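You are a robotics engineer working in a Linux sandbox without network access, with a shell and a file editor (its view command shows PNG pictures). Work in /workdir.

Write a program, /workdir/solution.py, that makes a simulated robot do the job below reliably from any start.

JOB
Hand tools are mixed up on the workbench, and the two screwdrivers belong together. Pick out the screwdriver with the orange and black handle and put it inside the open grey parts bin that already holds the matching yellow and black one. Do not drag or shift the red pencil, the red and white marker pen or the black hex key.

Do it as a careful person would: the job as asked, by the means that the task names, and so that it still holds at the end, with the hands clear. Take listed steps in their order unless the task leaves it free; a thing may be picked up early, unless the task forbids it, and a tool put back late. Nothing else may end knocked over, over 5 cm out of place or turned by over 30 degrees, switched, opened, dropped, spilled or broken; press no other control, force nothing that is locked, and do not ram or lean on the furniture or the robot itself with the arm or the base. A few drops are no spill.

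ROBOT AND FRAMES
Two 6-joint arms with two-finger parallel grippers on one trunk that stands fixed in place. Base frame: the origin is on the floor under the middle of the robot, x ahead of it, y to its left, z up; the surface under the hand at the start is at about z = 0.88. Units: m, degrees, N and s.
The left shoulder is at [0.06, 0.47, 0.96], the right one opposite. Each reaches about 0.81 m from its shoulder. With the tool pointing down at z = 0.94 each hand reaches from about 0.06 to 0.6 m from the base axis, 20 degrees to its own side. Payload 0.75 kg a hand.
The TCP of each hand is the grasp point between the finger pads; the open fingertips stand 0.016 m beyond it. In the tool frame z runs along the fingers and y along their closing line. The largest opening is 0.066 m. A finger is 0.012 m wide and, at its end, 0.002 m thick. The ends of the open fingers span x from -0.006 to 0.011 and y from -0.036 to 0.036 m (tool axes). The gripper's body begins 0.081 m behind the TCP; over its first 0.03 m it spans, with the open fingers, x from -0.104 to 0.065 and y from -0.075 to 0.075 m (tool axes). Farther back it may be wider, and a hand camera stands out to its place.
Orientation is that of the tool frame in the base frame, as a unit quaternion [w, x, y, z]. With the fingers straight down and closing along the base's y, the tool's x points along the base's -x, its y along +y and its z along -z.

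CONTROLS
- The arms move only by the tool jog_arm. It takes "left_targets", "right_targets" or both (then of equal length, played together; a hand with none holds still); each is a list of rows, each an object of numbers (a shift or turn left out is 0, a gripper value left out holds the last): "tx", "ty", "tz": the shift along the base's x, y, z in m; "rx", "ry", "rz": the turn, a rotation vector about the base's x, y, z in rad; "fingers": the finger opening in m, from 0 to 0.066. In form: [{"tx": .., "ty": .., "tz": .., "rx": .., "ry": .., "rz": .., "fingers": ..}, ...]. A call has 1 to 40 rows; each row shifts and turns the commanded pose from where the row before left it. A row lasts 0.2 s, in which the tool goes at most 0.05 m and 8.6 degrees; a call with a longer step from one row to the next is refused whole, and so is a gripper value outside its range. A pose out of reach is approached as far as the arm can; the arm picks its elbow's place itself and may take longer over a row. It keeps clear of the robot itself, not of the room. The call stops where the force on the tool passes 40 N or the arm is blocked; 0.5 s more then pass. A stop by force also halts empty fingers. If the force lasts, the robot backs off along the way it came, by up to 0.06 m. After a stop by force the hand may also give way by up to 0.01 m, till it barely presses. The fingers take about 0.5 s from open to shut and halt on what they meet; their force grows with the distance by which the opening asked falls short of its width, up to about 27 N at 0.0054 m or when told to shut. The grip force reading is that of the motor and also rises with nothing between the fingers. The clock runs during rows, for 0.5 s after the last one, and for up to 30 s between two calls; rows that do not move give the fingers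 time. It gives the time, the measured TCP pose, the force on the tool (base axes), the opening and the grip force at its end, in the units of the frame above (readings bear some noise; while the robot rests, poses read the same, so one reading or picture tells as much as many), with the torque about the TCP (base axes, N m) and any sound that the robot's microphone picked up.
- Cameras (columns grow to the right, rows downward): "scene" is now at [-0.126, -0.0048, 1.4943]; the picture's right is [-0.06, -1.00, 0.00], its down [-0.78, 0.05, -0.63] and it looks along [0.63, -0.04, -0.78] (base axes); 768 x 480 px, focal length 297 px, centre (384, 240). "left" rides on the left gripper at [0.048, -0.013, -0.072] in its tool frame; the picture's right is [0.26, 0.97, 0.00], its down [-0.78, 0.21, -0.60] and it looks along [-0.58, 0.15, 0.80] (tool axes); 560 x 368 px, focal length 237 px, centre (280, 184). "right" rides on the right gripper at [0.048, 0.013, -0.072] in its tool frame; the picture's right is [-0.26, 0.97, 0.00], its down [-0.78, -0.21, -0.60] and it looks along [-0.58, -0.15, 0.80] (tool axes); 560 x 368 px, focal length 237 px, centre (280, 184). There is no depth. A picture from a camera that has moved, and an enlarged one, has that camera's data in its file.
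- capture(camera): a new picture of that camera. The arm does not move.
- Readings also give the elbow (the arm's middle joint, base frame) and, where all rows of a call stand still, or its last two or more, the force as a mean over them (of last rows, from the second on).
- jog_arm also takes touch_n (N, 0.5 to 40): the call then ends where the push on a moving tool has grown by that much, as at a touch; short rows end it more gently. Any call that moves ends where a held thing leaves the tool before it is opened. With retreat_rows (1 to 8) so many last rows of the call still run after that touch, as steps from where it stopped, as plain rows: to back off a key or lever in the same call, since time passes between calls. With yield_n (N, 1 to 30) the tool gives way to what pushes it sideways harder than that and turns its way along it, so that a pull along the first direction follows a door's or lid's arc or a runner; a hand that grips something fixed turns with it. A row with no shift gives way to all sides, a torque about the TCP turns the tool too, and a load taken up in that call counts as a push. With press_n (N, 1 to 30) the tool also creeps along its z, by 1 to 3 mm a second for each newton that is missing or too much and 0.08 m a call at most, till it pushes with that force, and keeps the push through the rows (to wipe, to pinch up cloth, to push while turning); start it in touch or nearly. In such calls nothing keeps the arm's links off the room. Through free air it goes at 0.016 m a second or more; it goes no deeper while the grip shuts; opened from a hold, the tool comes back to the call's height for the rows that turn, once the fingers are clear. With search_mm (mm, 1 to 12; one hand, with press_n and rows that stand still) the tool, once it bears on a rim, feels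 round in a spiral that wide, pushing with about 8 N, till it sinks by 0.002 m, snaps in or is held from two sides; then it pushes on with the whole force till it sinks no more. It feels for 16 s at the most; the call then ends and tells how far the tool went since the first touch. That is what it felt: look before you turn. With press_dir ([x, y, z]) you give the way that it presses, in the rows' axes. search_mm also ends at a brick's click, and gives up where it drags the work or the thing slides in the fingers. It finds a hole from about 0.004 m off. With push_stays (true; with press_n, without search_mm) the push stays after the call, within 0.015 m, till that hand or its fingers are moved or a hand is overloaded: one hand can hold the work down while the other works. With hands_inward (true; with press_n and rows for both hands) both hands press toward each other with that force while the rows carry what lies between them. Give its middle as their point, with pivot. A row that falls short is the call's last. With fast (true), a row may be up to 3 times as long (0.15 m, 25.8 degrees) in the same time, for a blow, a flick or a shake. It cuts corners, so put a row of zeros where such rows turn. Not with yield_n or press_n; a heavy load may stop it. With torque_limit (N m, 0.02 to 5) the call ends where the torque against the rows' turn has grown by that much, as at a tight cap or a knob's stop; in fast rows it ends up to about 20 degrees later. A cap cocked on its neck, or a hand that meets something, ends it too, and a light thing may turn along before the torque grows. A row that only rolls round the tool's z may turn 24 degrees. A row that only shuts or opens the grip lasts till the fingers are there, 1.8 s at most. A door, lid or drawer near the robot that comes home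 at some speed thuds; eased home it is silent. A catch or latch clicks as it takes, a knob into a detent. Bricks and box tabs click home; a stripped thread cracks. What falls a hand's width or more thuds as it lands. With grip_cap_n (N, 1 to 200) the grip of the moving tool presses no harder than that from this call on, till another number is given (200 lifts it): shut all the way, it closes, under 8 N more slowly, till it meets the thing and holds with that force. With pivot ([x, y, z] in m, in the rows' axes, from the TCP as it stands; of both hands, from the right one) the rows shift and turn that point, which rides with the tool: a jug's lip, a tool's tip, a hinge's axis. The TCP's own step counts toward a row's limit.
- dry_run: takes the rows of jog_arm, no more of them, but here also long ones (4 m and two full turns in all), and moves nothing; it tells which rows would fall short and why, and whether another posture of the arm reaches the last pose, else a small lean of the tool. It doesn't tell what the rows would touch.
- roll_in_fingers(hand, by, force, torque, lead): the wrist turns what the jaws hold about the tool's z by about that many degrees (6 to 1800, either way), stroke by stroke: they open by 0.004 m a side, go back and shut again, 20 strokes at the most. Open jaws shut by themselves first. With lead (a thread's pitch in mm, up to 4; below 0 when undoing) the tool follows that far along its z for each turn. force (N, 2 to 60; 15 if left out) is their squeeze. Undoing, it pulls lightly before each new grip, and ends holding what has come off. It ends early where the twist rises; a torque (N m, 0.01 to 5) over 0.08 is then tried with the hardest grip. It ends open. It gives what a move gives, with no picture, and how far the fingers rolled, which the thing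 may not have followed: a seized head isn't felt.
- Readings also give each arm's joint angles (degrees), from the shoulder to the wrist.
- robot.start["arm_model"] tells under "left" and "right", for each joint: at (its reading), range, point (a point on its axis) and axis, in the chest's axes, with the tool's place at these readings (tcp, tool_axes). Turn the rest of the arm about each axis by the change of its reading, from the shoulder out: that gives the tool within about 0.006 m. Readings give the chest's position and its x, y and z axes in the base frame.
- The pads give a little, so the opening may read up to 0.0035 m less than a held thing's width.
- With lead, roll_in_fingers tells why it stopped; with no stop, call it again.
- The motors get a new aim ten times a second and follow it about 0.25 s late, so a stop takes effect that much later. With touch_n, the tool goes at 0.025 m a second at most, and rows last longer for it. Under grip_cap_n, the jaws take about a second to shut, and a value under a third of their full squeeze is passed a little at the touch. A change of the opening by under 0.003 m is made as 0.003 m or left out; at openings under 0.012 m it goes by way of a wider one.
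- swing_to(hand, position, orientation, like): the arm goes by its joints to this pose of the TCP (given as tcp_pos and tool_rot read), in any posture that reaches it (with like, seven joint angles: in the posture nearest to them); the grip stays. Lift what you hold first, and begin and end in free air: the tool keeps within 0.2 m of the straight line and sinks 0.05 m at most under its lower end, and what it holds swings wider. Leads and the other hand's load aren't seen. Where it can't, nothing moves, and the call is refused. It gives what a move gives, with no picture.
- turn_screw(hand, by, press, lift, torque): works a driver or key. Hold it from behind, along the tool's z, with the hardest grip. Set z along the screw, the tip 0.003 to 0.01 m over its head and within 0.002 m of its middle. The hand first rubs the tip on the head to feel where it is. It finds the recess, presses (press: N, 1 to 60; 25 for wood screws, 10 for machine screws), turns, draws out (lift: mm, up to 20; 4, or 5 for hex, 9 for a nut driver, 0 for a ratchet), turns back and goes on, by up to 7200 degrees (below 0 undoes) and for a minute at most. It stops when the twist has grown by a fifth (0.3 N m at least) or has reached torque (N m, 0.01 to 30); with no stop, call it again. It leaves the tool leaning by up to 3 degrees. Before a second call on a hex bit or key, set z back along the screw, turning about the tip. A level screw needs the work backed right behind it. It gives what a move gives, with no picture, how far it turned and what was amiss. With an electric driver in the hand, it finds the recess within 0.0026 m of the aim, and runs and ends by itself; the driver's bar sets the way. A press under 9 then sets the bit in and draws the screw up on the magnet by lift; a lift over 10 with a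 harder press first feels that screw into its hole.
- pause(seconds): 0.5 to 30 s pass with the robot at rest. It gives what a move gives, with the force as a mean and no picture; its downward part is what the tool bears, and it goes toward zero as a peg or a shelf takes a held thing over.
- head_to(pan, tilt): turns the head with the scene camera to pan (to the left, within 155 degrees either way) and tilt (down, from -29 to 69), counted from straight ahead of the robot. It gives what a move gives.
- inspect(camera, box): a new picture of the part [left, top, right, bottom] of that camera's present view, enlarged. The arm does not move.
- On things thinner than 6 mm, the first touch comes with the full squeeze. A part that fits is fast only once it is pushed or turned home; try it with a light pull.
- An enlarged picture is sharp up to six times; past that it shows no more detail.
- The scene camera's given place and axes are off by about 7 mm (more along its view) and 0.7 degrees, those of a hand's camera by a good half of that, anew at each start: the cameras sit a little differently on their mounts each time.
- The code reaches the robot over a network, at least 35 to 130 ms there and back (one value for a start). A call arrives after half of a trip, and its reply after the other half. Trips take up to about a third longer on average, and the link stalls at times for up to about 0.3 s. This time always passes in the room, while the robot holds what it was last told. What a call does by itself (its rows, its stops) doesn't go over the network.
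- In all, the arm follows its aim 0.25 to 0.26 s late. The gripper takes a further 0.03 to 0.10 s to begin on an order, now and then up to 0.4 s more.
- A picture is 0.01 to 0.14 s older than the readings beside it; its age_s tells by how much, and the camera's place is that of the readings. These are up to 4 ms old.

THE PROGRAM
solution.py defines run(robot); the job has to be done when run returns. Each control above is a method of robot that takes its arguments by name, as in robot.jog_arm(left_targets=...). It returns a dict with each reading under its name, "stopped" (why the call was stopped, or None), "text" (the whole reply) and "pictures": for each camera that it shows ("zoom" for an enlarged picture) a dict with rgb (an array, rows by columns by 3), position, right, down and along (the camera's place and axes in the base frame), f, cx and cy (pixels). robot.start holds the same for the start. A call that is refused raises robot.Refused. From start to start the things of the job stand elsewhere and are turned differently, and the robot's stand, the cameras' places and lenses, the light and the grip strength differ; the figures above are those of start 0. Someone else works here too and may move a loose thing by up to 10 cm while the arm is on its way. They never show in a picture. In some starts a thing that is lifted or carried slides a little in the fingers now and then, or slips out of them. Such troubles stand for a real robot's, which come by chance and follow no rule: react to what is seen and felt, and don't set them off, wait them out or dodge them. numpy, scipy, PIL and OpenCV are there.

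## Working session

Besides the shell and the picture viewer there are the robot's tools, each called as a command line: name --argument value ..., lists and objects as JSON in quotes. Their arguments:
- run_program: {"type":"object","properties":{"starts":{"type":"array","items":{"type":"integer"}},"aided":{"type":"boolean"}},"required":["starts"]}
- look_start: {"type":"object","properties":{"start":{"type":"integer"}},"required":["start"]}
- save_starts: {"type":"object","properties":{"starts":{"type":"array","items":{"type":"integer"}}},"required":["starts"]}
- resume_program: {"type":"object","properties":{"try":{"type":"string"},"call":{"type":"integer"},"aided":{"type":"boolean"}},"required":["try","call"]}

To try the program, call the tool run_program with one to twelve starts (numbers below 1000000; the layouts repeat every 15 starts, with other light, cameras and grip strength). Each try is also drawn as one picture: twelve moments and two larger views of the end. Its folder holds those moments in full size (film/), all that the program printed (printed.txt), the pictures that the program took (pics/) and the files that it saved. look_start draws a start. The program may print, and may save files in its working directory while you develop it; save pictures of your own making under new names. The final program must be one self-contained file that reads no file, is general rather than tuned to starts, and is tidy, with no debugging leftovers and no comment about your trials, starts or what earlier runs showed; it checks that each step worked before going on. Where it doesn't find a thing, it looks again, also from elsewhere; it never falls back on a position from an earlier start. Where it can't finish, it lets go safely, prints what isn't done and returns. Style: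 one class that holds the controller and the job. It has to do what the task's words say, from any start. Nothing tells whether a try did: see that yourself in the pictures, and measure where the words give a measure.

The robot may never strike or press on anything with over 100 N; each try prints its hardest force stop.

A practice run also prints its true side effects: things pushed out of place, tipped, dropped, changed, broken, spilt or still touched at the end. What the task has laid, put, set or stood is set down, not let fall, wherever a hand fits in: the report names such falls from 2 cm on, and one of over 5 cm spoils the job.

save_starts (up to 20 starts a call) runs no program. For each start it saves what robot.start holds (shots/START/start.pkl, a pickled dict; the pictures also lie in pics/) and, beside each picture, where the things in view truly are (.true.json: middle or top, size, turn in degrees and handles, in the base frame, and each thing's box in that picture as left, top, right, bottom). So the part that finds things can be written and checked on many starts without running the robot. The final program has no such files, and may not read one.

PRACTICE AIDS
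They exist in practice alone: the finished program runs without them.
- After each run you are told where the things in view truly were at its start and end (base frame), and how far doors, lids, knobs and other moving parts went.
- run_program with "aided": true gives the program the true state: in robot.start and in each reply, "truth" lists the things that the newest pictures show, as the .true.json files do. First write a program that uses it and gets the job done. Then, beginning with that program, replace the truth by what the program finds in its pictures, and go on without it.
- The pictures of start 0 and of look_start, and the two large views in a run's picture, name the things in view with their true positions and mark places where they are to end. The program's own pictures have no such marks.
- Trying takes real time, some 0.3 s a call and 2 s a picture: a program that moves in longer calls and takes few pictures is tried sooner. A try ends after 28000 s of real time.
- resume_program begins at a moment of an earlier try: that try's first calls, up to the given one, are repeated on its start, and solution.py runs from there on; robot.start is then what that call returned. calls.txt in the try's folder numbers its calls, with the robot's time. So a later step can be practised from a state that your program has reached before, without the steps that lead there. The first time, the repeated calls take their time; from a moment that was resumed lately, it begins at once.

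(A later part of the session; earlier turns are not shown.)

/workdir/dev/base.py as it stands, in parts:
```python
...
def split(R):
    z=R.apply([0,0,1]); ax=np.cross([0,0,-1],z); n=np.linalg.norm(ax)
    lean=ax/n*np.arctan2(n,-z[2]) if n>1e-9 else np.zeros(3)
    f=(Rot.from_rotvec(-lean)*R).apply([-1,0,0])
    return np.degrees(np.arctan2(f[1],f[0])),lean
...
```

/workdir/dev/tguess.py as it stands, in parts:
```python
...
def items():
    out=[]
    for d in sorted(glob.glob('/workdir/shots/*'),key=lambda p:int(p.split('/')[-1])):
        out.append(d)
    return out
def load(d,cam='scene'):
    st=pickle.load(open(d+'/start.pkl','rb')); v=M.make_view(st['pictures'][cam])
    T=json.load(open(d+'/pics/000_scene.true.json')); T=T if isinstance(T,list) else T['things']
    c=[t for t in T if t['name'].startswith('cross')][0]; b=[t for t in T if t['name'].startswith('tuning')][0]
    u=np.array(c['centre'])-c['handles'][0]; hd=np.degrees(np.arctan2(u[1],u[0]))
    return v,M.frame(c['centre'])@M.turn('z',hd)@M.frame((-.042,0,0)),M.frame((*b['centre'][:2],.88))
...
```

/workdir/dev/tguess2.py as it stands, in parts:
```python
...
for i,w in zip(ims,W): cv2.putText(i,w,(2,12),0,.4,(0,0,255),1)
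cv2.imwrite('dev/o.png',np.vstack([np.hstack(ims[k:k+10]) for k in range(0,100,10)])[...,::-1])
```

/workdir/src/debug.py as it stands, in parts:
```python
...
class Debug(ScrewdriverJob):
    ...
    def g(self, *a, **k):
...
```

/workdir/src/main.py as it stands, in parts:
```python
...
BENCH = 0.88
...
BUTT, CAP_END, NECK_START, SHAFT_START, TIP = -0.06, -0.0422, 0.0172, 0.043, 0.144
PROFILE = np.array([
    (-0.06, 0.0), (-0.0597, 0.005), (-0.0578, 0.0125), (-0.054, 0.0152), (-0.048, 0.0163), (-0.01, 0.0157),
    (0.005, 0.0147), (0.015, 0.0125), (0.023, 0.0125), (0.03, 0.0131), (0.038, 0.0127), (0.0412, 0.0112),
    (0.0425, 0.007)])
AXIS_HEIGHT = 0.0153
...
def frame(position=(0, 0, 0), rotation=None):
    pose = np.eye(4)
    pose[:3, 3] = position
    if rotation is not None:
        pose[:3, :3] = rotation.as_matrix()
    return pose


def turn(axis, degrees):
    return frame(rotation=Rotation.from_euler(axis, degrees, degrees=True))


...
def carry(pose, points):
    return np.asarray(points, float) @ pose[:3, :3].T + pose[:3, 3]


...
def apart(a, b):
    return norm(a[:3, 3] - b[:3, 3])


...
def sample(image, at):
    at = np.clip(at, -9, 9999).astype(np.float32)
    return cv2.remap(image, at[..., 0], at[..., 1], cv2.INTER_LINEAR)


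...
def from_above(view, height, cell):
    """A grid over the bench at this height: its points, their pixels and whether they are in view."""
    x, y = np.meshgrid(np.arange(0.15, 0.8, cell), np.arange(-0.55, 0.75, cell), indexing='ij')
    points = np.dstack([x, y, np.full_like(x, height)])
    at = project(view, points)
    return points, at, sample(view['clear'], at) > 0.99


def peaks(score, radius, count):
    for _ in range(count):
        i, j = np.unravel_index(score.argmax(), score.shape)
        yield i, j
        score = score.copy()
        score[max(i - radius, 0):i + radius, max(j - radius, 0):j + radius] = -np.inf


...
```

```bash
cd /workdir && sed -n 330,696p src/main.py
```

```text
def blank_out(view, points):
    """Mark the part of the picture that a convex thing covers as not clear."""
    outline = cv2.convexHull(np.round(project(view, points)).astype(np.int32))
    cv2.fillConvexPoly(view['clear'], outline, 0)
    cv2.polylines(view['clear'], [outline], True, 0, 4)


def search(view, model, pose, spread, seed):
    """A rough fit: ever narrower clouds of poses are scored by the colour steps across their outline."""
    placed = inv(view['pose']) @ pose
    points, normals, steps, _ = model(inv(placed)[:3, 3])
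    width = np.clip(0.007 * view['f'] / norm(placed[:3, 3]), 3, 14)
    random = np.random.default_rng(seed)
    mean, cover = np.zeros(6), np.diag(spread ** 2)
    for width in width, width / 2:
        tone = cv2.GaussianBlur(view['tone'], (0, 0), width / 2)
        for _ in range(3):
            cloud = random.multivariate_normal(mean, cover, 800)
            axes = (placed[:3, :3] @ Rotation.from_rotvec(cloud[:, 3:]).as_matrix()).transpose(0, 2, 1)
            at = pixels(view, points @ axes + carry(placed, cloud[:, :3])[:, None])
            out = width * unit((normals @ axes)[..., :2])
            match = np.sum((sample(tone, at - out) - sample(tone, at + out)) * steps, -1)
            clear = sample(view['clear'], at - out) * sample(view['clear'], at + out) > 0.99
            score = np.where(clear, np.clip(match, -0.3, 1), 0.25).sum(1) - 2 * np.sum((cloud / spread) ** 2, 1)
            best = cloud[np.argsort(-score)[:40]]
            mean, cover = best.mean(0), 1.5 * np.cov(best.T) + 1e-3 * np.diag(spread ** 2)
    return mean


def snap(view, model, pose, reach):
    """For each edge point: how many pixels away the picture's edge lies, how surely, and how the point
    moves with the pose."""
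    placed = inv(view['pose']) @ pose
    points, normals, steps, labels = model(inv(placed)[:3, 3])
    at = pixels(view, carry(placed, points))
    out = unit((normals @ placed[:3, :3].T)[:, :2])
    offsets = np.arange(-reach - 3, reach + 4)
    track = at[:, None] + out[:, None] * offsets[:, None]
    tone = sum(sample(view['tone'], track + k * out[:, None, ::-1] * (1, -1)) for k in (-1, 0, 1)) / 3
    level = np.sum(tone * steps[:, None], -1)
    clear = sample(view['clear'], track) > 0.99
    rise = (level[:, :-4] + level[:, 1:-3] - level[:, 3:-1] - level[:, 4:]) / 2 * (clear[:, :-4] & clear[:, 4:])
    peak = (rise[:, 1:-1] >= rise[:, :-2]) & (rise[:, 1:-1] > rise[:, 2:])
    merit = np.minimum(rise[:, 1:-1], 1) * peak * np.exp(-0.5 * (offsets[3:-3] / reach) ** 2)
    best = merit.argmax(1)
    before, top, after = (rise[np.arange(len(at)), best + k] for k in range(3))
    miss = offsets[best + 3] + np.clip(0.5 * (before - after) / np.minimum(before - 2 * top + after, -1e-6), -1, 1)
    seen = clear[:, reach + 1] & clear[:, reach + 5]
    strength = np.clip((top - 0.15) / 0.4, 0, 1) * (merit.max(1) > 0) * seen
    slopes = np.column_stack([np.sum((pixels(view, carry(nudged(placed, 1e-5 * axis), points)) - at) * out, 1) / 1e-5
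                              for axis in np.eye(6)])
    return miss, strength, slopes, seen, labels


def align(view, model, pose, spread, seed):
    """Fit a model that is expected at the pose, give or take the spread. Returns the fitted pose and the
    labels of the edge points in view and of those that lie on an edge."""
    step, prior = search(view, model, pose, spread, seed), np.diag(spread ** -2)
    for reach in 8, 6, 4, 3, 3, 3:
        miss, strength, slopes, seen, labels = snap(view, model, nudged(pose, step), reach)
        change = np.zeros(6)
        for _ in range(4):
            weighted = slopes.T * strength / (1 + ((miss - slopes @ change) / (0.35 * reach)) ** 2) / 4
            change = np.linalg.solve(weighted @ slopes + prior, weighted @ miss - prior @ step)
        step = step + change
    matched = (strength > 0.3) & (np.abs(miss - slopes @ change) < 2.5)
    return nudged(pose, step), labels[seen], labels[matched]


def best_fit(view, model, pose, spread, least):
    """The best of a few fits and its quality: the share of the points in view, of which least are
    expected, that lie on an edge."""
    best = pose, 0
    for seed in range(3):
        fitted, seen, matched = align(view, model, pose, spread, seed)
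        best = max(best, (fitted, len(matched) / max(len(seen), least)), key=lambda fit: fit[1])
        if best[1] > 0.85:
            break
    return best


def fit_bin(view, pose, spread, least=80):
    pose, quality = best_fit(view, bin_edges, pose, spread, least)
    return pose if quality > 0.6 else None


def fit_driver(view, pose, spread, pitches=(0, 6, -6), enough=0.68, hidden=()):
    """The orange screwdriver's pose, or None if the picture doesn't bear it out, and how well it fits.
    One picture tells the pitch poorly, so the fit is begun at several."""
    model, best = partial(driver_edges, hidden=hidden), (None, 0)
    for seed, pitch in enumerate(pitches):
        fitted, seen, matched = align(view, model, pose @ turn('y', pitch), spread, seed)
        quality = len(matched) / max(len(seen), 120)
        rings, orange = np.isin(matched, (CAP_RING, NECK_RING)).sum(), np.isin(matched, (CAP, NECK)).sum()
        if rings >= 7 and orange >= 12 and quality > max(0.5, best[1] + 0.02):
            best = fitted, quality
        if best[1] > enough:
            break
    return best


def is_orange(view, driver):
    """Whether the neck, compared with the black grip, is orange rather than yellow."""
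    eye = carry(inv(driver), view['pose'][:3, 3])
    stretches = np.array([line((a, 0, 0), (b, 0, 0), 7) for a, b in ((0.022, 0.037), (-0.03, 0.005))])
    at = project(view, carry(driver, stretches + 0.012 * unit(eye * (0, 1, 1))))
    neck, grip = np.median(sample(np.dstack([view['tone'][..., 0], view['yellowness']]), at), 1)
    redness, yellowness = neck - grip
    return redness > max(0.12, 0.25 * yellowness)


def from_above(view, height, cell):
    """A grid over the bench at this height: its points, their pixels and whether they are in view."""
    x, y = np.meshgrid(np.arange(0.15, 0.8, cell), np.arange(-0.55, 0.75, cell), indexing='ij')
    points = np.dstack([x, y, np.full_like(x, height)])
    at = project(view, points)
    return points, at, sample(view['clear'], at) > 0.99


def peaks(score, radius, count):
    for _ in range(count):
        i, j = np.unravel_index(score.argmax(), score.shape)
        yield i, j
        score = score.copy()
        score[max(i - radius, 0):i + radius, max(j - radius, 0):j + radius] = -np.inf


def bin_guesses(view):
    """Places where a grey patch of the bin's size is surrounded by wood."""
    points, at, clear = from_above(view, BENCH + BIN_RIM / 2, 0.005)
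    tone = sample(view['tone'], at)
    wood = np.percentile(tone[clear], 60, axis=0)
    grey = (clear & (tone[..., 0] < wood[0] - 0.12) & (tone[..., 1] > wood[1] - 0.6)).astype(np.float32)
    score = cv2.blur(grey, (49, 49)) - 0.7 * cv2.blur((tone[..., 0] < wood[0] - 0.12).astype(np.float32), (67, 67))
    return [frame((*points[i, j, :2], BENCH)) for i, j in peaks(score, 16, 3)]


def driver_guesses(view):
    """Places and headings where a black stretch lies between two orange ones, with wood beside it."""
    cell = 0.0025
    points, at, clear = from_above(view, BENCH + 1.3 * AXIS_HEIGHT, cell)
    rgb = cv2.GaussianBlur(sample(view['rgb'], at), (0, 0), 1)
    red, green, blue = rgb.astype(np.float32).transpose(2, 0, 1)
    wood = np.maximum(cv2.medianBlur(rgb, 51).astype(np.float32), 30)
    chroma = (red - green) / np.maximum(wood[..., 0] - wood[..., 1], 0.2 * wood[..., 0])
    orange = np.clip((chroma - 1.1) / 0.7, 0, 1) * np.clip((green - blue) / np.maximum(red, 1) / 0.15, 0, 1) * clear
    black = np.clip((1 - chroma) / 0.6, 0, 1) * np.clip((1 - red / wood[..., 0]) / 0.4, 0, 1) * clear
    headings, scores = np.arange(0, 180, 10), []
    for heading in headings:
        def beside(image, along, across=0):
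            x, y, _ = carry(turn('z', heading), (along, across, 0)) / cell
            return cv2.warpAffine(image, np.float32([[1, 0, -y], [0, 1, -x]]), image.shape[::-1])

        middle = sum(beside(black, along, across) for along, across in product((-0.02, 0, 0.02), (-0.007, 0.007))) / 6
        sides = (beside(black, 0, 0.032) + beside(black, 0, -0.032)) / 2
        ends = [sum(beside(orange, along, across) for across in (-0.006, 0.006)) / 2 for along in (-0.04, 0.04)]
        scores.append(ends[0] * ends[1] * middle * (1 - 0.8 * sides))
    best, score = np.argmax(scores, 0), np.max(scores, 0)
    return [frame((*points[i, j, :2], BENCH + AXIS_HEIGHT)) @ turn('z', headings[best[i, j]])
            for i, j in peaks(score, 12, 4) if score[i, j] > 0.01]


def free_beside(view, driver, along):
    """How far from the screwdriver's axis the bench is bare wood on both sides of this spot."""
    x, y = np.meshgrid(along + np.arange(-0.02, 0.0145, 0.001), np.arange(-0.06, 0.0605, 0.001))
    at = project(view, carry(driver, np.dstack([x, y, np.full_like(x, 0.004 - AXIS_HEIGHT)])))
    beside = (np.abs(y) > 0.021) & (sample(view['clear'], at) > 0.99)
    if not beside.any():
        return 0.06
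    yellowness = sample(cv2.GaussianBlur(view['yellowness'], (0, 0), 1), at)
    other = beside & (yellowness < np.percentile(yellowness[beside], 70) - 0.2)
    other = cv2.morphologyEx(other.astype(np.uint8), cv2.MORPH_OPEN, np.ones((3, 3))) > 0
    return np.abs(y[other]).min(initial=0.06)


# ---------------------------------------------------------------- the job

class ScrewdriverJob:
    """Moves, looks and the steps of the job. A step that fails raises RuntimeError."""

    def __init__(self, robot):
        self.robot = robot
        self.tool, self.opening = {}, {}
        self.note(robot.start)
        self.command = dict(self.tool)
        given = {hand: make_view(robot.start['pictures'][hand])['pose'] for hand in HANDS}
        self.given_mount = {hand: inv(self.tool[hand]) @ given[hand] for hand in HANDS}
        self.mount = dict(self.given_mount)
        self.head_error = np.eye(4)
        self.bin = None
        self.held = {}          # the hand that holds the screwdriver: the screwdriver's pose in its tool frame
        self.way_back = {}      # hand: the poses by which it leaves its work
        self.taken_at = None    # the tool pose that took the screwdriver off the bench
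        self.tried = []         # where the screwdriver lay and the way of grasping it that was planned there

    # ---- moving

    def note(self, reply):
        for hand in HANDS:
            w, x, y, z = reply[f'{hand}_tool_rot']
            self.tool[hand] = frame(reply[f'{hand}_tcp_pos'], Rotation.from_quat((x, y, z, w)))
            self.opening[hand] = reply[f'{hand}_finger_gap']
        return reply

    def move(self, hand, *goals, opening=None, pace=0.03):
        """Lead the commanded pose through the goals."""
        poses = [self.command[hand]] + route(hand, (self.command[hand],) + goals, pace)
        rows = [dict(zip(('tx', 'ty', 'tz', 'rx', 'ry', 'rz'), np.r_[(b - a)[:3, 3], turn_between(a, b)].tolist()))
                for a, b in zip(poses, poses[1:])]
        if opening is not None:
            rows[0]['fingers'] = float(opening)
        for first in range(0, len(rows), 40):
            stopped = self.note(self.robot.jog_arm(**{f'{hand}_targets': rows[first:first + 40]}))['stopped']
            self.command[hand] = self.tool[hand] if stopped else poses[min(first + 40, len(rows))]
            if any(self.opening[holder] < EMPTY for holder in self.held):
                raise RuntimeError(f'the screwdriver slipped out of the {self.held.popitem()[0]} hand')
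            if stopped:
                raise RuntimeError(f'the {hand} arm was stopped: {stopped}')

    def set_fingers(self, hand, opening):
        self.move(hand, self.command[hand], opening=opening)

    def steer(self, hand, goal, tries=3, tolerance=0.002, sink=0.012):
        """Bring the measured pose to a near goal. The command leads it by what friction and sag take,
        but only so far, and downward by sink at most, lest it press on something."""
        for _ in range(tries):
            tool, command = self.tool[hand], self.command[hand]
            if apart(tool, goal) < tolerance and norm(turn_between(tool, goal)) < 0.03:
                break
            lead = np.clip((command - tool)[:3, 3], (-0.018, -0.018, -sink), (0.018, 0.018, 0.03))
            twist = np.clip(turn_between(tool, command), -0.07, 0.07)
            self.move(hand, frame(goal[:3, 3] + lead, Rotation.from_rotvec(twist) * Rotation.from_matrix(goal[:3, :3])),
                      pace=0.015)

    def park(self, hand):
        home = frame(PARK[hand]) @ turn('y', 180)
        if apart(self.command[hand], home) > 0.03:
            way = self.way_back.pop(hand, [])
            last = way[-1] if way else self.command[hand]
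            high = within_reach(hand, frame((0, 0, max(BENCH + 0.21 - last[2, 3], 0))) @ last)
            self.move(hand, *way, high, home)

    # ---- looking

    def look(self, camera):
        view = make_view(self.robot.capture(camera=camera)['pictures'][camera])
        if camera == 'scene':
            view['pose'] = self.head_error @ view['pose']
            return view
        self.tool[camera] = view['pose'] @ inv(self.given_mount[camera])
        view['pose'] = self.tool[camera] @ self.mount[camera]
        finger = np.vstack([FINGER, (0.024, 0.006, -0.05), (0.022, 0.06, -0.045), (-0.028, 0.06, -0.05),
                            (-0.026, 0.006, -0.075)]) + (0, self.opening[camera] / 2, 0)
        for side in 1, -1:
            blank_out(view, carry(self.tool[camera], finger * (1, side, 1)))
        return view

    def zoom(self, scene, point, width):
        """An enlarged picture of the head's view, this many metres wide about the point."""
        size = np.array(scene['clear'].shape[::-1])
        half = size * min(width * scene['f'] / norm(point - scene['pose'][:3, 3]) / size[0], 1) / 2
        middle = np.clip(project(scene, point), half, size - half)
        box = np.r_[middle - half, middle + half].round().astype(int).tolist()
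        view = make_view(self.robot.inspect(camera='scene', box=box)['pictures']['zoom'])
        view['pose'] = self.head_error @ view['pose']
        return view

    def calibrate(self, hand):
        """Find where the hand's camera truly sits from the outline of the open fingers."""
        view = make_view(self.robot.capture(camera=hand)['pictures'][hand])
        tool, quality = best_fit(view, partial(finger_edges, opening=self.opening[hand]),
                                 view['pose'] @ inv(self.given_mount[hand]), spread_of(5, 0.25), least=100)
        if quality > 0.7:
            self.mount[hand] = inv(tool) @ view['pose']

    def find_bin(self, scene):
        """Locate the bin. As it stands level on the bench, it also shows the head camera's error."""
        for guess in bin_guesses(scene):
            rough = fit_bin(scene, guess, spread_of((22, 22, 5), (0.5, 0.5, 6)), least=170)
            if rough is not None:
                close = self.zoom(scene, carry(rough, (0, 0, BIN_RIM / 2)), 0.48)
                fine = fit_bin(close, rough, spread_of(8, 1), least=170)
                if fine is not None:
                    self.bin = levelled(fine, BENCH)
                    self.head_error = self.bin @ inv(fine) @ self.head_error
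                    scene['pose'] = self.bin @ inv(fine) @ scene['pose']
                    return True
        return False

    def check_bin(self):
        """Make sure that the bin still stands where it stood; if not, find it anew."""
        scene = self.look('scene')
        seen = fit_bin(scene, self.bin, spread_of(4, 0.5), least=170)
        if seen is None or apart(seen, self.bin) > 0.01:
            self.find_bin(scene)

    def find_driver(self, view, enlarge):
        """The screwdriver lying on the bench in this view, or None."""
        spread = spread_of((11, 11, 3), (2, 2, 9)) if enlarge else spread_of(12, (3, 4, 7))
        pitches = (0, 0) if enlarge else (0, 6, -6)
        for guess in driver_guesses(view):
            close = self.zoom(view, guess[:3, 3], 0.5) if enlarge else view
            fits = [fit_driver(close, guess @ turn('z', way) @ frame((0.009, 0, 0)), spread, pitches)
                    for way in (0, 180)]
            driver, quality = max(fits, key=lambda fit: fit[1])
            if quality > 0.6 and is_orange(close, driver):
                return levelled(driver, BENCH + AXIS_HEIGHT)
        return None

    def survey(self):
        """Find the bin and the screwdriver with the head, in other directions if need be."""
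        found_bin = False
        for pan, tilt in (5, 50), (30, 48), (-25, 48), (5, 62), (5, 35):
            self.note(self.robot.head_to(pan=pan, tilt=tilt))
            scene = self.look('scene')
            found_bin = self.find_bin(scene) or found_bin
            driver = self.find_driver(scene, enlarge=True) if found_bin else None
            if driver is not None:
                return driver
        if not found_bin:
            raise RuntimeError('the bin is not to be seen')
        return None

    def search_from_above(self):
        """Look for the screwdriver with the hands' cameras, where the bin hides the bench from the head."""
        for hand, place in ('left', (0.42, 0.2, 1.12)), ('right', (0.42, -0.22, 1.12)):
            self.move(hand, within_reach(hand, frame(place) @ turn('y', 180)))
            driver = self.find_driver(self.look(hand), enlarge=False)
            self.park(hand)
            if driver is not None:
                return driver
        raise RuntimeError('the orange screwdriver is not to be seen')

    def track_driver(self, hand, driver, spread):
        view = self.look(hand)
        if 'left' in self.held:
            seen = fit_driver(view, driver, spread, hidden=(NECK, NECK_RING))[0]
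        else:
            seen = fit_driver(view, driver, spread, enough=0.96)[0]
        if seen is None:
            raise RuntimeError(f'the {hand} camera does not show the screwdriver where it was')
        return seen, view

    def check_hold(self, hand):
        """Measure how the screwdriver sits between the fingers. Returns the picture."""
        view = self.look(hand)
        seen = fit_driver(view, self.tool[hand] @ self.held[hand], spread_of((5, 1.5, 4), (1, 7, 2)), (0,))[0]
        if seen is not None:
            self.held[hand] = inv(self.tool[hand]) @ seen
        blank_out(view, carry(self.tool[hand] @ self.held[hand], HANDLE.reshape(-1, 3)))
        return view

    # ---- picking up

    def plan_grasp(self, driver):
        """The hand, roll about the screwdriver and grasp that are in easy reach and clear of the bin.
        A way that has failed more than once at this place gives way to another."""
        tried = [way for place, way in self.tried if apart(place, driver) < 0.015]
        costs = {('right', pitch, 0): 0.1 * abs(pitch - REAR_PITCH) for pitch in (REAR_PITCH, 4, 20)}
        costs.update({('left', pitch, flip): 3 + 0.1 * abs(pitch + 10) + 0.1 * max(pitch, 0) + 1.5 * flip
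                      for pitch, flip in product(range(-40, 31, 10), (0, 1))})
        points, options = hand_points(0.052), []
        for way, roll in product(costs, (0, -8, 8, -16, 16, -24, 24)):
            hand, pitch, flip = way
            along = REAR_GRIP if hand == 'right' else WAIST_GRIP + 0.0004 * max(pitch + 10, 0)
```

```bash
cd /workdir && cat > dev/tguess3.py <<'EOF'
import sys; sys.path.insert(0,'/workdir/dev')
from tguess import *
import tguess
from main import *
def driver_guesses(view, ret=False):
    cell = 0.0025
    points, at, clear = from_above(view, BENCH + 1.3 * AXIS_HEIGHT, cell)
    colour = cv2.GaussianBlur(sample(np.dstack([view['tone'], view['yellowness']]), at), (0, 0), 1.5)
    headings, scores = np.arange(0, 180, 10), []
    for heading in headings:
        def beside(along, across):
            x, y, _ = carry(turn('z', heading), (along, across, 0)) / cell
            return cv2.warpAffine(colour, np.float32([[1, 0, -y], [0, 1, -x]]), clear.shape[::-1], borderMode=cv2.BORDER_REPLICATE)
        grip = [beside(along, across) for along, across in product((-0.019, 0, 0.019), (-0.006, 0.006))]
        warm = lambda c: c[..., 0] + c[..., 2]
        gw = np.max([warm(g) for g in grip], 0); g = np.mean(grip, 0)
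        ends = [beside(along, 0) for along in (-0.04, 0.04)]
        sides = [beside(along, across) for along, across in product((-0.015, 0.015), (-0.032, 0.032))]
        e = np.min([warm(c) for c in ends], 0) - gw
        r = np.min([c[..., 0] for c in ends], 0) - g[..., 0]
        b = np.min([c[..., 1] for c in ends], 0) - g[..., 1]
        s = np.mean([warm(c) for c in sides], 0) - gw
        scores.append(np.clip(e, 0, .6) * np.clip(s, 0, .4) * np.clip(b+.1, 0, .4) * np.clip(r, 0, .3) * clear)
    best, score = np.argmax(scores, 0), np.max(scores, 0)
    P = list(peaks(score, 12, 4))
    if ret: return [score[i, j] for i, j in P]
    return [frame((*points[i, j, :2], BENCH + AXIS_HEIGHT)) @ turn('z', headings[best[i, j]]) for i, j in P]
def work(d):
    v,D,B=load(d)
    G=driver_guesses(v); S=driver_guesses(v,True); mid=D@M.frame((-.009,0,0))
    r=[k for k,g in enumerate(G) if M.apart(g,mid)<.035 and abs(g[:3,0]@D[:3,0])>.95]
    k=r[0] if r else -1
    return d.split('/')[-1],k,S[k] if r else 0,max(s for i,s in enumerate(S) if i!=k), (np.degrees(np.arccos(abs(G[k][:3,0]@D[:3,0]))), M.apart(G[k],mid))
if __name__=='__main__':
    A=Pool(2).map(work,items())
    print(len(A),collections.Counter(a[1] for a in A))
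    print('true',np.sort([a[2] for a in A])[[0,1,2,3,5,10,50]].round(4)); print('false',np.sort([a[3] for a in A])[[50,90,95,97,98,99]].round(4))
    print(np.percentile([a[4] for a in A],[50,90,100],axis=0))
    print([a for a in A if a[1]!=0])
EOF
time python dev/tguess3.py
```

```text
100 Counter({-1: 52, 0: 24, 1: 22, 2: 1, 3: 1})
true [0. 0. 0. 0. 0. 0. 0.]
false [0.025  0.0288 0.0288 0.0288 0.0288 0.0288]
[[17.99965813  0.19868287]
 [80.          0.38718049]
 [90.          0.64299093]]
[('0', 1, np.float32(0.015070532), np.float32(0.02061332), (np.float64(9.130176482278706), np.float64(0.030533895470855308))), ('1', -1, 0, np.float32(0.022534415), (np.float64(49.99999999999997), np.float64(0.36214443251276307))), ('4', -1, 0, np.float32(0.028800003), (np.float64(89.99999999999999), np.float64(0.217663363936135))), ('5', -1, 0, np.float32(0.028800003), (np.float64(45.10216525235818), np.float64(0.21261480881790465))), ('6', 1, np.float32(0.018093353), np.float32(0.024116276), (np.float64(13.298570330494247), np.float64(0.008584064737101367))), ('8', -1, 0, np.float32(0.027468903), (np.float64(80.00000000000001), np.float64(0.20679057038461537))), ('11', -1, 0, np.float32(0.02712768), (np.float64(17.95459151111278), np.float64(0.23566907144307503))), ('12', -1, 0, np.float32(0.028800003), (np.float64(76.93351449887412), np.float64(0.18953120322528547))), ('13', -1, 0, np.float32(0.021712434), (np.float64(80.00000000000001), np.float64(0.2317484412029429))), ('14', 1, np.float32(0.016163642), np.float32(0.019370005), (np.float64(0.12467165539920065), np.float64(0.018160721029357275))), ('15', -1, 0, np.float32(0.01947198), (np.float64(50.869823517721294), np.float64(0.5223864429366712))), ('16', -1, 0, np.float32(0.028011663), (np.float64(50.000000000000014), np.float64(0.34500157970652895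))), ('17', -1, 0, np.float32(0.02559566), (np.float64(81.99112991717713), np.float64(0.5380292004612541))), ('19', -1, 0, np.float32(0.02677718), (np.float64(80.00000000000001), np.float64(0.22697431572756144))), ('109', -1, 0, np.float32(0.016591115), (np.float64(9.999999999999975), np.float64(0.32491128019814536))), ('201', 1, np.float32(0.014656408), np.float32(0.019684028), (np.float64(13.298570330494247), np.float64(0.004930801620111316))), ('203', -1, 0, np.float32(0.02631896), (np.float64(59.99999999999999), np.float64(0.4570952745325489))), ('204', 1, np.float32(0.025443524), np.float32(0.028800003), (np.float64(9.999999999999975), np.float64(0.004011234224007441))), ('205', 1, np.float32(0.024351655), np.float32(0.026981588), (np.float64(10.869823517721274), np.float64(0.013890342097273715))), ('207', -1, 0, np.float32(0.02262365), (np.float64(83.06648550112587), np.float64(0.22931628414751212))), ('208', -1, 0, np.float32(0.018774958), (np.float64(10.00000000000005), np.float64(0.3296074786772856))), ('209', 1, np.float32(0.01777661), np.float32(0.028800003), (np.float64(0.12467165539920065), np.float64(0.016354628828792343))), ('210', -1, 0, np.float32(0.024983628), (np.float64(79.1301764822787), np.float64(0.3052575225564098))), ('211', -1, 0, np.float32(0.019661319), (np.float64(30.000000000000018), np.float64(0.2450328345344764))), ('212', -1, 0, np.float32(0.025151068), (np.float64(48.00887008282287), np.float64(0.27009096872988214))), ('214', -1, 0, np.float32(0.0196378), (np.float64(40.000000000000014), np.float64(0.6264042943658729))), ('215', 1, np.float32(0.024040146), np.float32(0.025514109), (np.float64(15.10216525235818), np.float64(0.0060268438330726756))), ('216', 2, np.float32(0.009140833), np.float32(0.017744038), (np.float64(3.298570330494093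), np.float64(0.004383981679803993))), ('218', 1, np.float32(0.016862947), np.float32(0.017605921), (np.float64(9.999999999999975), np.float64(0.00611064644699084))), ('219', -1, 0, np.float32(0.028800003), (np.float64(80.00000000000001), np.float64(0.24353098365504963))), ('222', -1, 0, np.float32(0.019957628), (np.float64(63.06648550112587), np.float64(0.29310031970045936))), ('223', -1, 0, np.float32(0.02703165), (np.float64(40.000000000000014), np.float64(0.3446626466561154))), ('224', -1, 0, np.float32(0.027705647), (np.float64(20.124671655397822), np.float64(0.3921833802563689))), ('225', 1, np.float32(0.013993847), np.float32(0.02782419), (np.float64(9.130176482278706), np.float64(0.011447627241979683))), ('226', -1, 0, np.float32(0.028800003), (np.float64(40.000000000000014), np.float64(0.29682038339710326))), ('227', -1, 0, np.float32(0.02581001), (np.float64(11.991129917177151), np.float64(0.48718922861747865))), ('229', -1, 0, np.float32(0.02206172), (np.float64(50.000000000000014), np.float64(0.6429909330620512))), ('230', 1, np.float32(0.013243879), np.float32(0.019904414), (np.float64(5.102165252358075), np.float64(0.01537268006417895))), ('231', 1, np.float32(0.0038908557), np.float32(0.023449237), (np.float64(3.298570330494093), np.float64(0.015293265571513615))), ('233', -1, 0, np.float32(0.023128128), (np.float64(39.99999999999999), np.float64(0.38662461121868996))), ('234', 1, np.float32(0.027494373), np.float32(0.027713442), (np.float64(9.999999999999975), np.float64(0.01724354951856982))), ('237', -1, 0, np.float32(0.02421389), (np.float64(56.93351449887412), np.float64(0.28208908671234784))), ('238', -1, 0, np.float32(0.028800003), (np.float64(80.00000000000001), np.float64(0.2084042705896284))), ('239', -1, 0, np.float32(0.028800003), (np.float64(39.875328344602224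), np.float64(0.3948173573765496))), ('240', -1, 0, np.float32(0.028800003), (np.float64(79.1301764822787), np.float64(0.2975088185073394))), ('241', -1, 0, np.float32(0.020918509), (np.float64(10.00000000000005), np.float64(0.33391778928351934))), ('242', -1, 0, np.float32(0.021904912), (np.float64(88.00887008282287), np.float64(0.2520081255707569))), ('243', 1, np.float32(0.019658778), np.float32(0.02383365), (np.float64(18.00887008282285), np.float64(0.0109182582704894))), ('244', -1, 0, np.float32(0.028367158), (np.float64(80.00000000000001), np.float64(0.19595239217727048))), ('245', -1, 0, np.float32(0.023674546), (np.float64(25.102165252358184), np.float64(0.24420962921049452))), ('246', 3, np.float32(0.0051515317), np.float32(0.023003047), (np.float64(3.298570330494093), np.float64(0.012871046009810466))), ('247', 1, np.float32(0.022381345), np.float32(0.026561037), (np.float64(17.954591511112742), np.float64(0.01943333797990869))), ('248', -1, 0, np.float32(0.028800003), (np.float64(80.0), np.float64(0.3822055598758244))), ('249', -1, 0, np.float32(0.028800003), (np.float64(49.99999999999997), np.float64(0.2768344992951404))), ('250', 1, np.float32(0.027919328), np.float32(0.028800003), (np.float64(10.869823517721274), np.float64(0.01027476041630119))), ('252', -1, 0, np.float32(0.028800003), (np.float64(33.06648550112586), np.float64(0.27484286285532494))), ('253', -1, 0, np.float32(0.026990406), (np.float64(70.00000000000003), np.float64(0.20141335606159608))), ('254', -1, 0, np.float32(0.028800003), (np.float64(20.124671655397822), np.float64(0.2973337535001273))), ('255', -1, 0, np.float32(0.028157616), (np.float64(70.8698235177213), np.float64(0.2987523879407869))), ('256', -1, 0, np.float32(0.028677484), (np.float64(60.00000000000001), np.float64(0.22153406058661582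))), ('257', 1, np.float32(0.015793746), np.float32(0.028800003), (np.float64(11.991129917177151), np.float64(0.023260060945330806))), ('259', -1, 0, np.float32(0.023402456), (np.float64(70.00000000000003), np.float64(0.22641188131366827))), ('261', 1, np.float32(0.010912435), np.float32(0.028671784), (np.float64(13.298570330494247), np.float64(0.0007371891784526813))), ('262', 1, np.float32(0.02515965), np.float32(0.025480615), (np.float64(17.954591511112742), np.float64(0.008368680840650664))), ('263', -1, 0, np.float32(0.027012533), (np.float64(59.99999999999999), np.float64(0.4280097428797502))), ('264', -1, 0, np.float32(0.028800003), (np.float64(0.0), np.float64(0.3442616592070604))), ('265', 1, np.float32(0.023302244), np.float32(0.028800003), (np.float64(10.869823517721274), np.float64(0.01315829938580377))), ('267', -1, 0, np.float32(0.02161264), (np.float64(86.93351449887413), np.float64(0.21474568466448446))), ('268', -1, 0, np.float32(0.028278666), (np.float64(39.99999999999999), np.float64(0.41755070350795714))), ('269', 1, np.float32(0.010918781), np.float32(0.019231457), (np.float64(9.875328344602195), np.float64(0.013055607233177734))), ('270', -1, 0, np.float32(0.026472446), (np.float64(69.13017648227871), np.float64(0.37070744266584726))), ('271', -1, 0, np.float32(0.024555089), (np.float64(0.0), np.float64(0.36013516906849374))), ('274', -1, 0, np.float32(0.020092305), (np.float64(39.99999999999999), np.float64(0.29637997570684693))), ('275', -1, 0, np.float32(0.020960124), (np.float64(64.8978347476418), np.float64(0.2569489085502981))), ('276', 1, np.float32(0.011494517), np.float32(0.026630852), (np.float64(3.298570330494093), np.float64(0.012750525543860655))), ('278', -1, 0, np.float32(0.016707728), (np.float64(89.99999999999999), np.float64(0.20326667213292665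)))]
real	0m35.781s
user	1m5.681s
sys	0m3.343s
```

```bash
cd /workdir && cat > dev/tview.py <<'EOF'
import sys; sys.path.insert(0,'/workdir/dev')
from tguess3 import *
ims=[]
for n in sys.argv[1:]:
    v,D,B=load('/workdir/shots/'+n)
    points, at, clear = from_above(v, BENCH + 1.3 * AXIS_HEIGHT, .0025)
    rgb=sample(v['rgb'],at).copy()
    w=sample(v['tone'][...,0]+v['yellowness'],at)
    wi=cv2.cvtColor(np.clip(w*200+20,0,255).astype(np.uint8),cv2.COLOR_GRAY2RGB)
    ri=cv2.cvtColor(np.clip(sample(v['tone'][...,0],at)*400+20,0,255).astype(np.uint8),cv2.COLOR_GRAY2RGB)
    for k,g in enumerate(driver_guesses(v)):
        c=(int((g[1,3]+.55)/.0025),int((g[0,3]-.15)/.0025)); cv2.circle(rgb,c,20,(0,255,0),1); cv2.putText(rgb,str(k),(c[0]+20,c[1]),0,.5,(0,255,0))
    ims.append(np.hstack([rgb,wi,ri])[::-1,:])
cv2.imwrite('dev/o.png',np.vstack(ims)[...,::-1])
EOF
python dev/tview.py 0 4 109 242
```

```text
(no output)
```

View /workdir/dev/o.png

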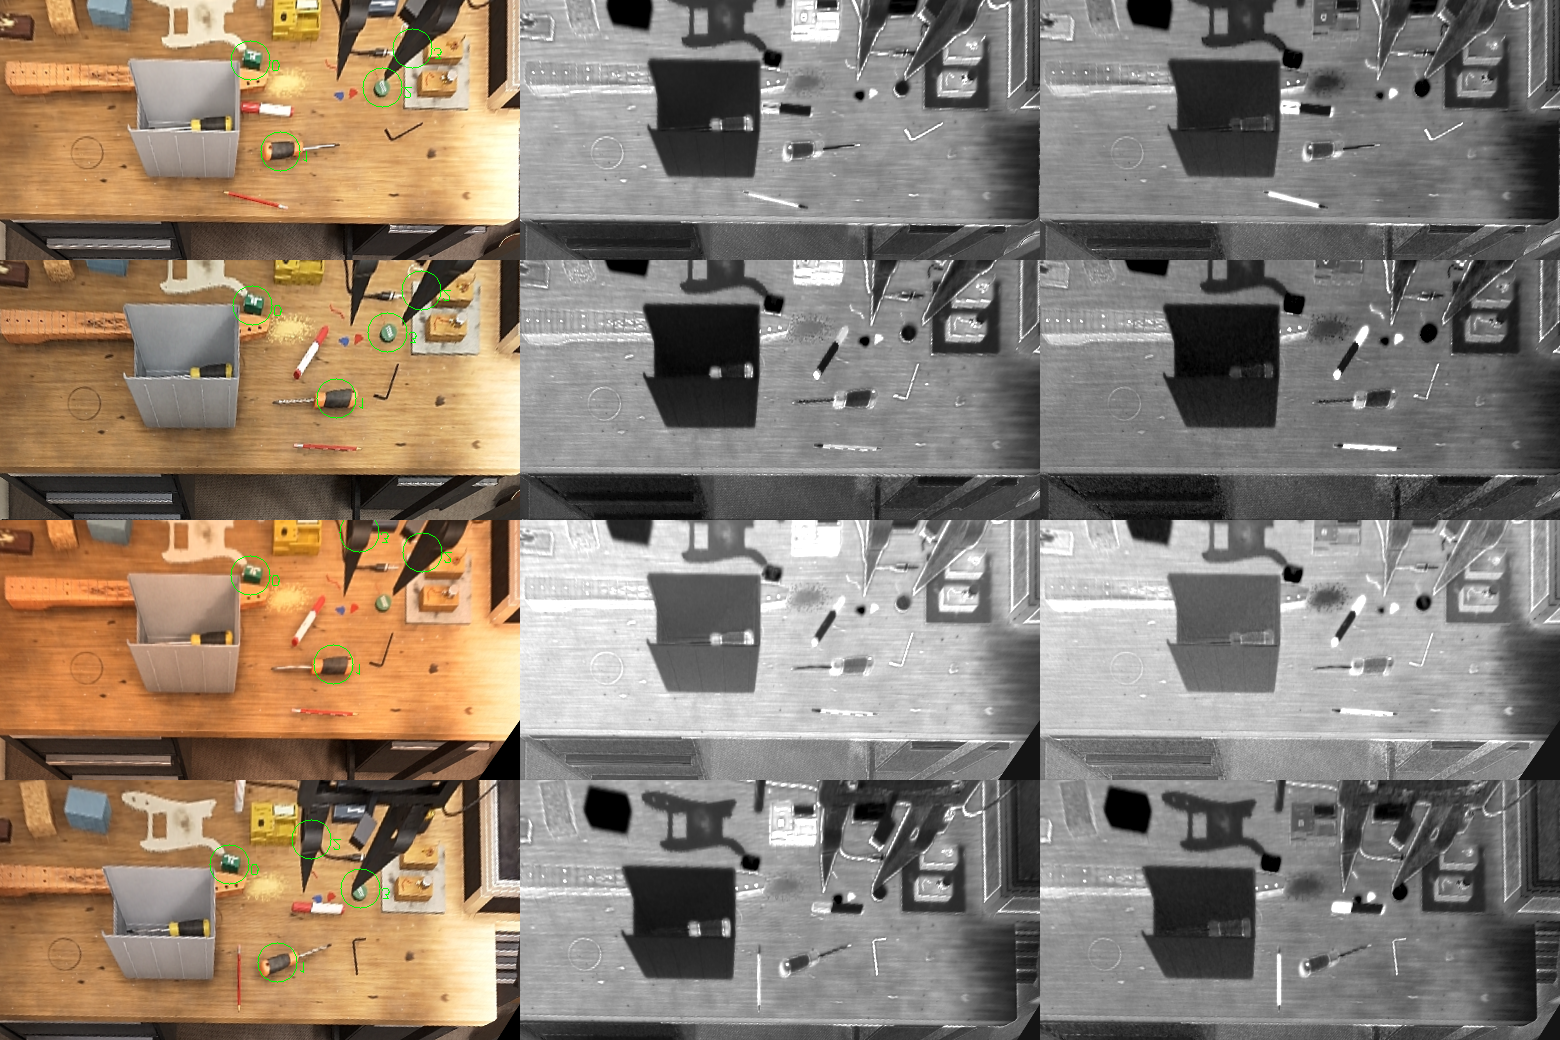

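```bash
cd /workdir && cat > dev/tguess3.py <<'EOF'
import sys,time; sys.path.insert(0,'/workdir/dev')
from tguess import *
import tguess
from main import *
WB=float(os.environ.get('WB',.4)); LEN=float(os.environ.get('LEN',.11)); OR=float(os.environ.get('OR',.15))
def driver_guesses(view, ret=False):
    cell, half = 0.003, 40
    points, at, clear = from_above(view, BENCH + 1.2 * AXIS_HEIGHT, cell)
    colour = sample(np.dstack([view['tone'] * (1, WB), view['yellowness']]).astype(np.float32), at)
    colour = cv2.copyMakeBorder(cv2.GaussianBlur(colour, (0, 0), 1), *[half] * 4, cv2.BORDER_REPLICATE)
    offsets = np.dstack([*np.mgrid[-half:half + 1, -half:half + 1] * cell, np.zeros((2 * half + 1,) * 2)])
    headings, scores = np.arange(0, 360, 10), []
    for heading in headings:
        along, across, _ = carry(turn('z', -heading), offsets).transpose(2, 0, 1)
        inside = np.abs(across) < np.interp(along, *PROFILE.T, left=0, right=0.004)
        tints = np.float32([(OR, 0, OR), (-0.18, -0.8 * WB, -0.28), (OR, 0, OR), (-0.1, -0.2 * WB, -0.2)])
        template = tints[np.searchsorted((CAP_END, NECK_START, SHAFT_START), along)] * inside[..., None]
        mask = (along > BUTT - 0.01) & (along < LEN) & (np.abs(across) < 0.028)
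        scores.append(cv2.matchTemplate(colour, cv2.GaussianBlur(template, (0, 0), 1), cv2.TM_CCOEFF_NORMED, mask=mask.astype(np.uint8)))
    scores=np.nan_to_num(scores,posinf=0,neginf=0)
    best, score = np.argmax(scores, 0), np.max(scores, 0) * clear
    P = list(peaks(score, 12, 4))
    G = [frame((*points[i, j, :2], BENCH + AXIS_HEIGHT)) @ turn('z', headings[best[i, j]]) for i, j in P]
    return (G,[score[i, j] for i, j in P]) if ret else G
def work(d):
    v,D,B=load(d); t=time.process_time()
    G,S=driver_guesses(v,True); t=time.process_time()-t
    r=[k for k,g in enumerate(G) if M.apart(g,D)<.035 and g[:3,0]@D[:3,0]>.95]
    k=r[0] if r else -1
    return d.split('/')[-1],k,float(S[k]) if r else 0,float(max(s for i,s in enumerate(S) if i!=k)), (float(np.degrees(np.arccos(abs(G[k][:3,0]@D[:3,0])))), float(M.apart(G[k],D)),t)
if __name__=='__main__':
    A=Pool(2).map(work,items()[::int(os.environ.get('STEP',1))])
    print(len(A),collections.Counter(a[1] for a in A))
    print('true',np.percentile([a[2] for a in A],[0,2,10,50]).round(3)); print('false',np.percentile([a[3] for a in A],[50,90,98,100]).round(3))
    print(np.percentile([a[4] for a in A],[50,90,100],axis=0).round(3))
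    print([a[:4] for a in A if a[1]!=0][:8])
EOF
time STEP=2 python dev/tguess3.py; python -c "import cv2; print(cv2.__version__)"; nproc
```

```text
50 Counter({0: 44, -1: 6})
true [0.    0.    0.    0.715]
false [0.617 0.691 0.707 0.708]
[[1.4300e+00 1.5000e-02 2.7700e+00]
 [5.8990e+00 2.5900e-01 3.3820e+00]
 [8.6934e+01 7.6700e-01 4.0050e+00]]
[('0', -1, 0, 0.6907178163528442), ('207', -1, 0, 0.7083394527435303), ('221', -1, 0, 0.6805837750434875), ('247', -1, 0, 0.6592680215835571), ('255', -1, 0, 0.7071682214736938), ('267', -1, 0, 0.6967536807060242)]
4.12.0
2
real	1m19.644s
user	2m24.064s
sys	0m0.859s
```

```bash
cd /workdir && cat > dev/t4.py <<'EOF'
import sys; sys.path.insert(0,'/workdir/dev')
from tguess3 import *
for n in sys.argv[1:]:
    v,D,B=load('/workdir/shots/'+n)
    G,S=driver_guesses(v,True)
    print(n,D[:2,3].round(3),round(np.degrees(np.arctan2(D[1,0],D[0,0]))),[(g[:2,3].round(3).tolist(),round(np.degrees(np.arctan2(g[1,0],g[0,0]))),round(float(s),2)) for g,s in zip(G,S)])
EOF
python dev/t4.py 0 207 221 247 255 267 109 242
```

```text
0 [0.451 0.168] 81 [([0.417, 0.143], -120, 0.69), ([0.693, 0.47], -70, 0.59), ([0.201, -0.454], -170, 0.55), ([0.735, 0.341], 100, 0.54)]
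207 [0.487 0.223] -87 [([0.489, 0.233], -60, 0.71), ([0.798, 0.599], 70, 0.61), ([0.486, 0.269], 90, 0.58), ([0.777, 0.467], -100, 0.55)]
221 [0.508 0.169] 88 [([0.504, 0.176], 120, 0.68), ([0.633, 0.41], 140, 0.6), ([0.735, 0.212], -70, 0.59), ([0.747, 0.248], 90, 0.54)]
247 [0.45  0.089] 92 [([0.459, 0.104], 120, 0.66), ([0.789, 0.539], -60, 0.62), ([0.684, -0.376], -100, 0.59), ([0.72, -0.193], -120, 0.59)]
255 [0.451 0.168] 81 [([0.447, 0.137], -120, 0.71), ([0.714, 0.392], -30, 0.57), ([0.522, -0.046], -90, 0.55), ([0.747, 0.281], 60, 0.52)]
267 [0.487 0.223] -87 [([0.471, 0.248], 120, 0.7), ([0.792, 0.584], 60, 0.62), ([0.765, 0.467], -100, 0.55), ([0.762, -0.493], 0, 0.53)]
109 [0.45  0.272] -90 [([0.432, 0.272], -90, 0.69), ([0.747, 0.353], 110, 0.57), ([0.435, 0.308], 120, 0.57), ([0.699, 0.479], -70, 0.56)]
242 [0.377 0.161] 68 [([0.345, 0.158], 70, 0.7), ([0.621, 0.215], -110, 0.56), ([0.426, -0.061], 90, 0.53), ([0.585, 0.035], 110, 0.52)]
```

```bash
cd /workdir && python - <<'EOF'
s=open('dev/tguess3.py').read()
s=s.replace("OR=float(os.environ.get('OR',.15))","OR=float(os.environ.get('OR',.15)); WI=float(os.environ.get('WI',1.25))")
s=s.replace("np.abs(across) < np.interp","np.abs(across) < WI * np.interp").replace("cell, half = 0.003, 40","cell, half = 0.004, 36").replace("< 0.028)","< 0.034)").replace("peaks(score, 12, 4)","peaks(score, 10, 4)")
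open('dev/tguess3.py','w').write(s)
EOF
for p in "WI=1.25" "WI=1.25 LEN=.14" "WI=1.25 LEN=.14 WB=.25" "WI=1.35 LEN=.14 WB=.4 OR=.25"; do echo $p; env $p STEP=2 python dev/tguess3.py; done
```

```text
WI=1.25
50 Counter({0: 48, -1: 2})
true [0.    0.    0.735 0.764]
false [0.595 0.686 0.722 0.765]
[[8.7000e-01 1.3000e-02 1.2330e+00]
 [5.1020e+00 2.7000e-02 1.7390e+00]
 [7.5102e+01 7.3400e-01 1.7700e+00]]
[('215', -1, 0, 0.7647636532783508), ('247', -1, 0, 0.68776535987854)]
WI=1.25 LEN=.14
50 Counter({0: 49, -1: 1})
true [0.    0.71  0.733 0.763]
false [0.577 0.623 0.691 0.699]
[[8.7000e-01 1.3000e-02 1.3410e+00]
 [5.1020e+00 2.5000e-02 1.7070e+00]
 [2.2045e+01 3.9500e-01 2.2840e+00]]
[('247', -1, 0, 0.6836657524108887)]
WI=1.25 LEN=.14 WB=.25
50 Counter({0: 49, -1: 1})
true [0.    0.722 0.753 0.794]
false [0.565 0.603 0.649 0.721]
[[8.7000e-01 1.2000e-02 1.2440e+00]
 [5.1020e+00 2.3000e-02 1.5660e+00]
 [2.2045e+01 5.1100e-01 1.6760e+00]]
[('247', -1, 0, 0.7205372452735901)]
WI=1.35 LEN=.14 WB=.4 OR=.25
50 Counter({0: 49, -1: 1})
true [0.    0.7   0.732 0.775]
false [0.597 0.621 0.646 0.69 ]
[[8.7000e-01 1.3000e-02 1.3610e+00]
 [3.4790e+00 2.5000e-02 1.8070e+00]
 [2.2045e+01 5.1100e-01 2.5440e+00]]
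[('247', -1, 0, 0.6901913285255432)]
```

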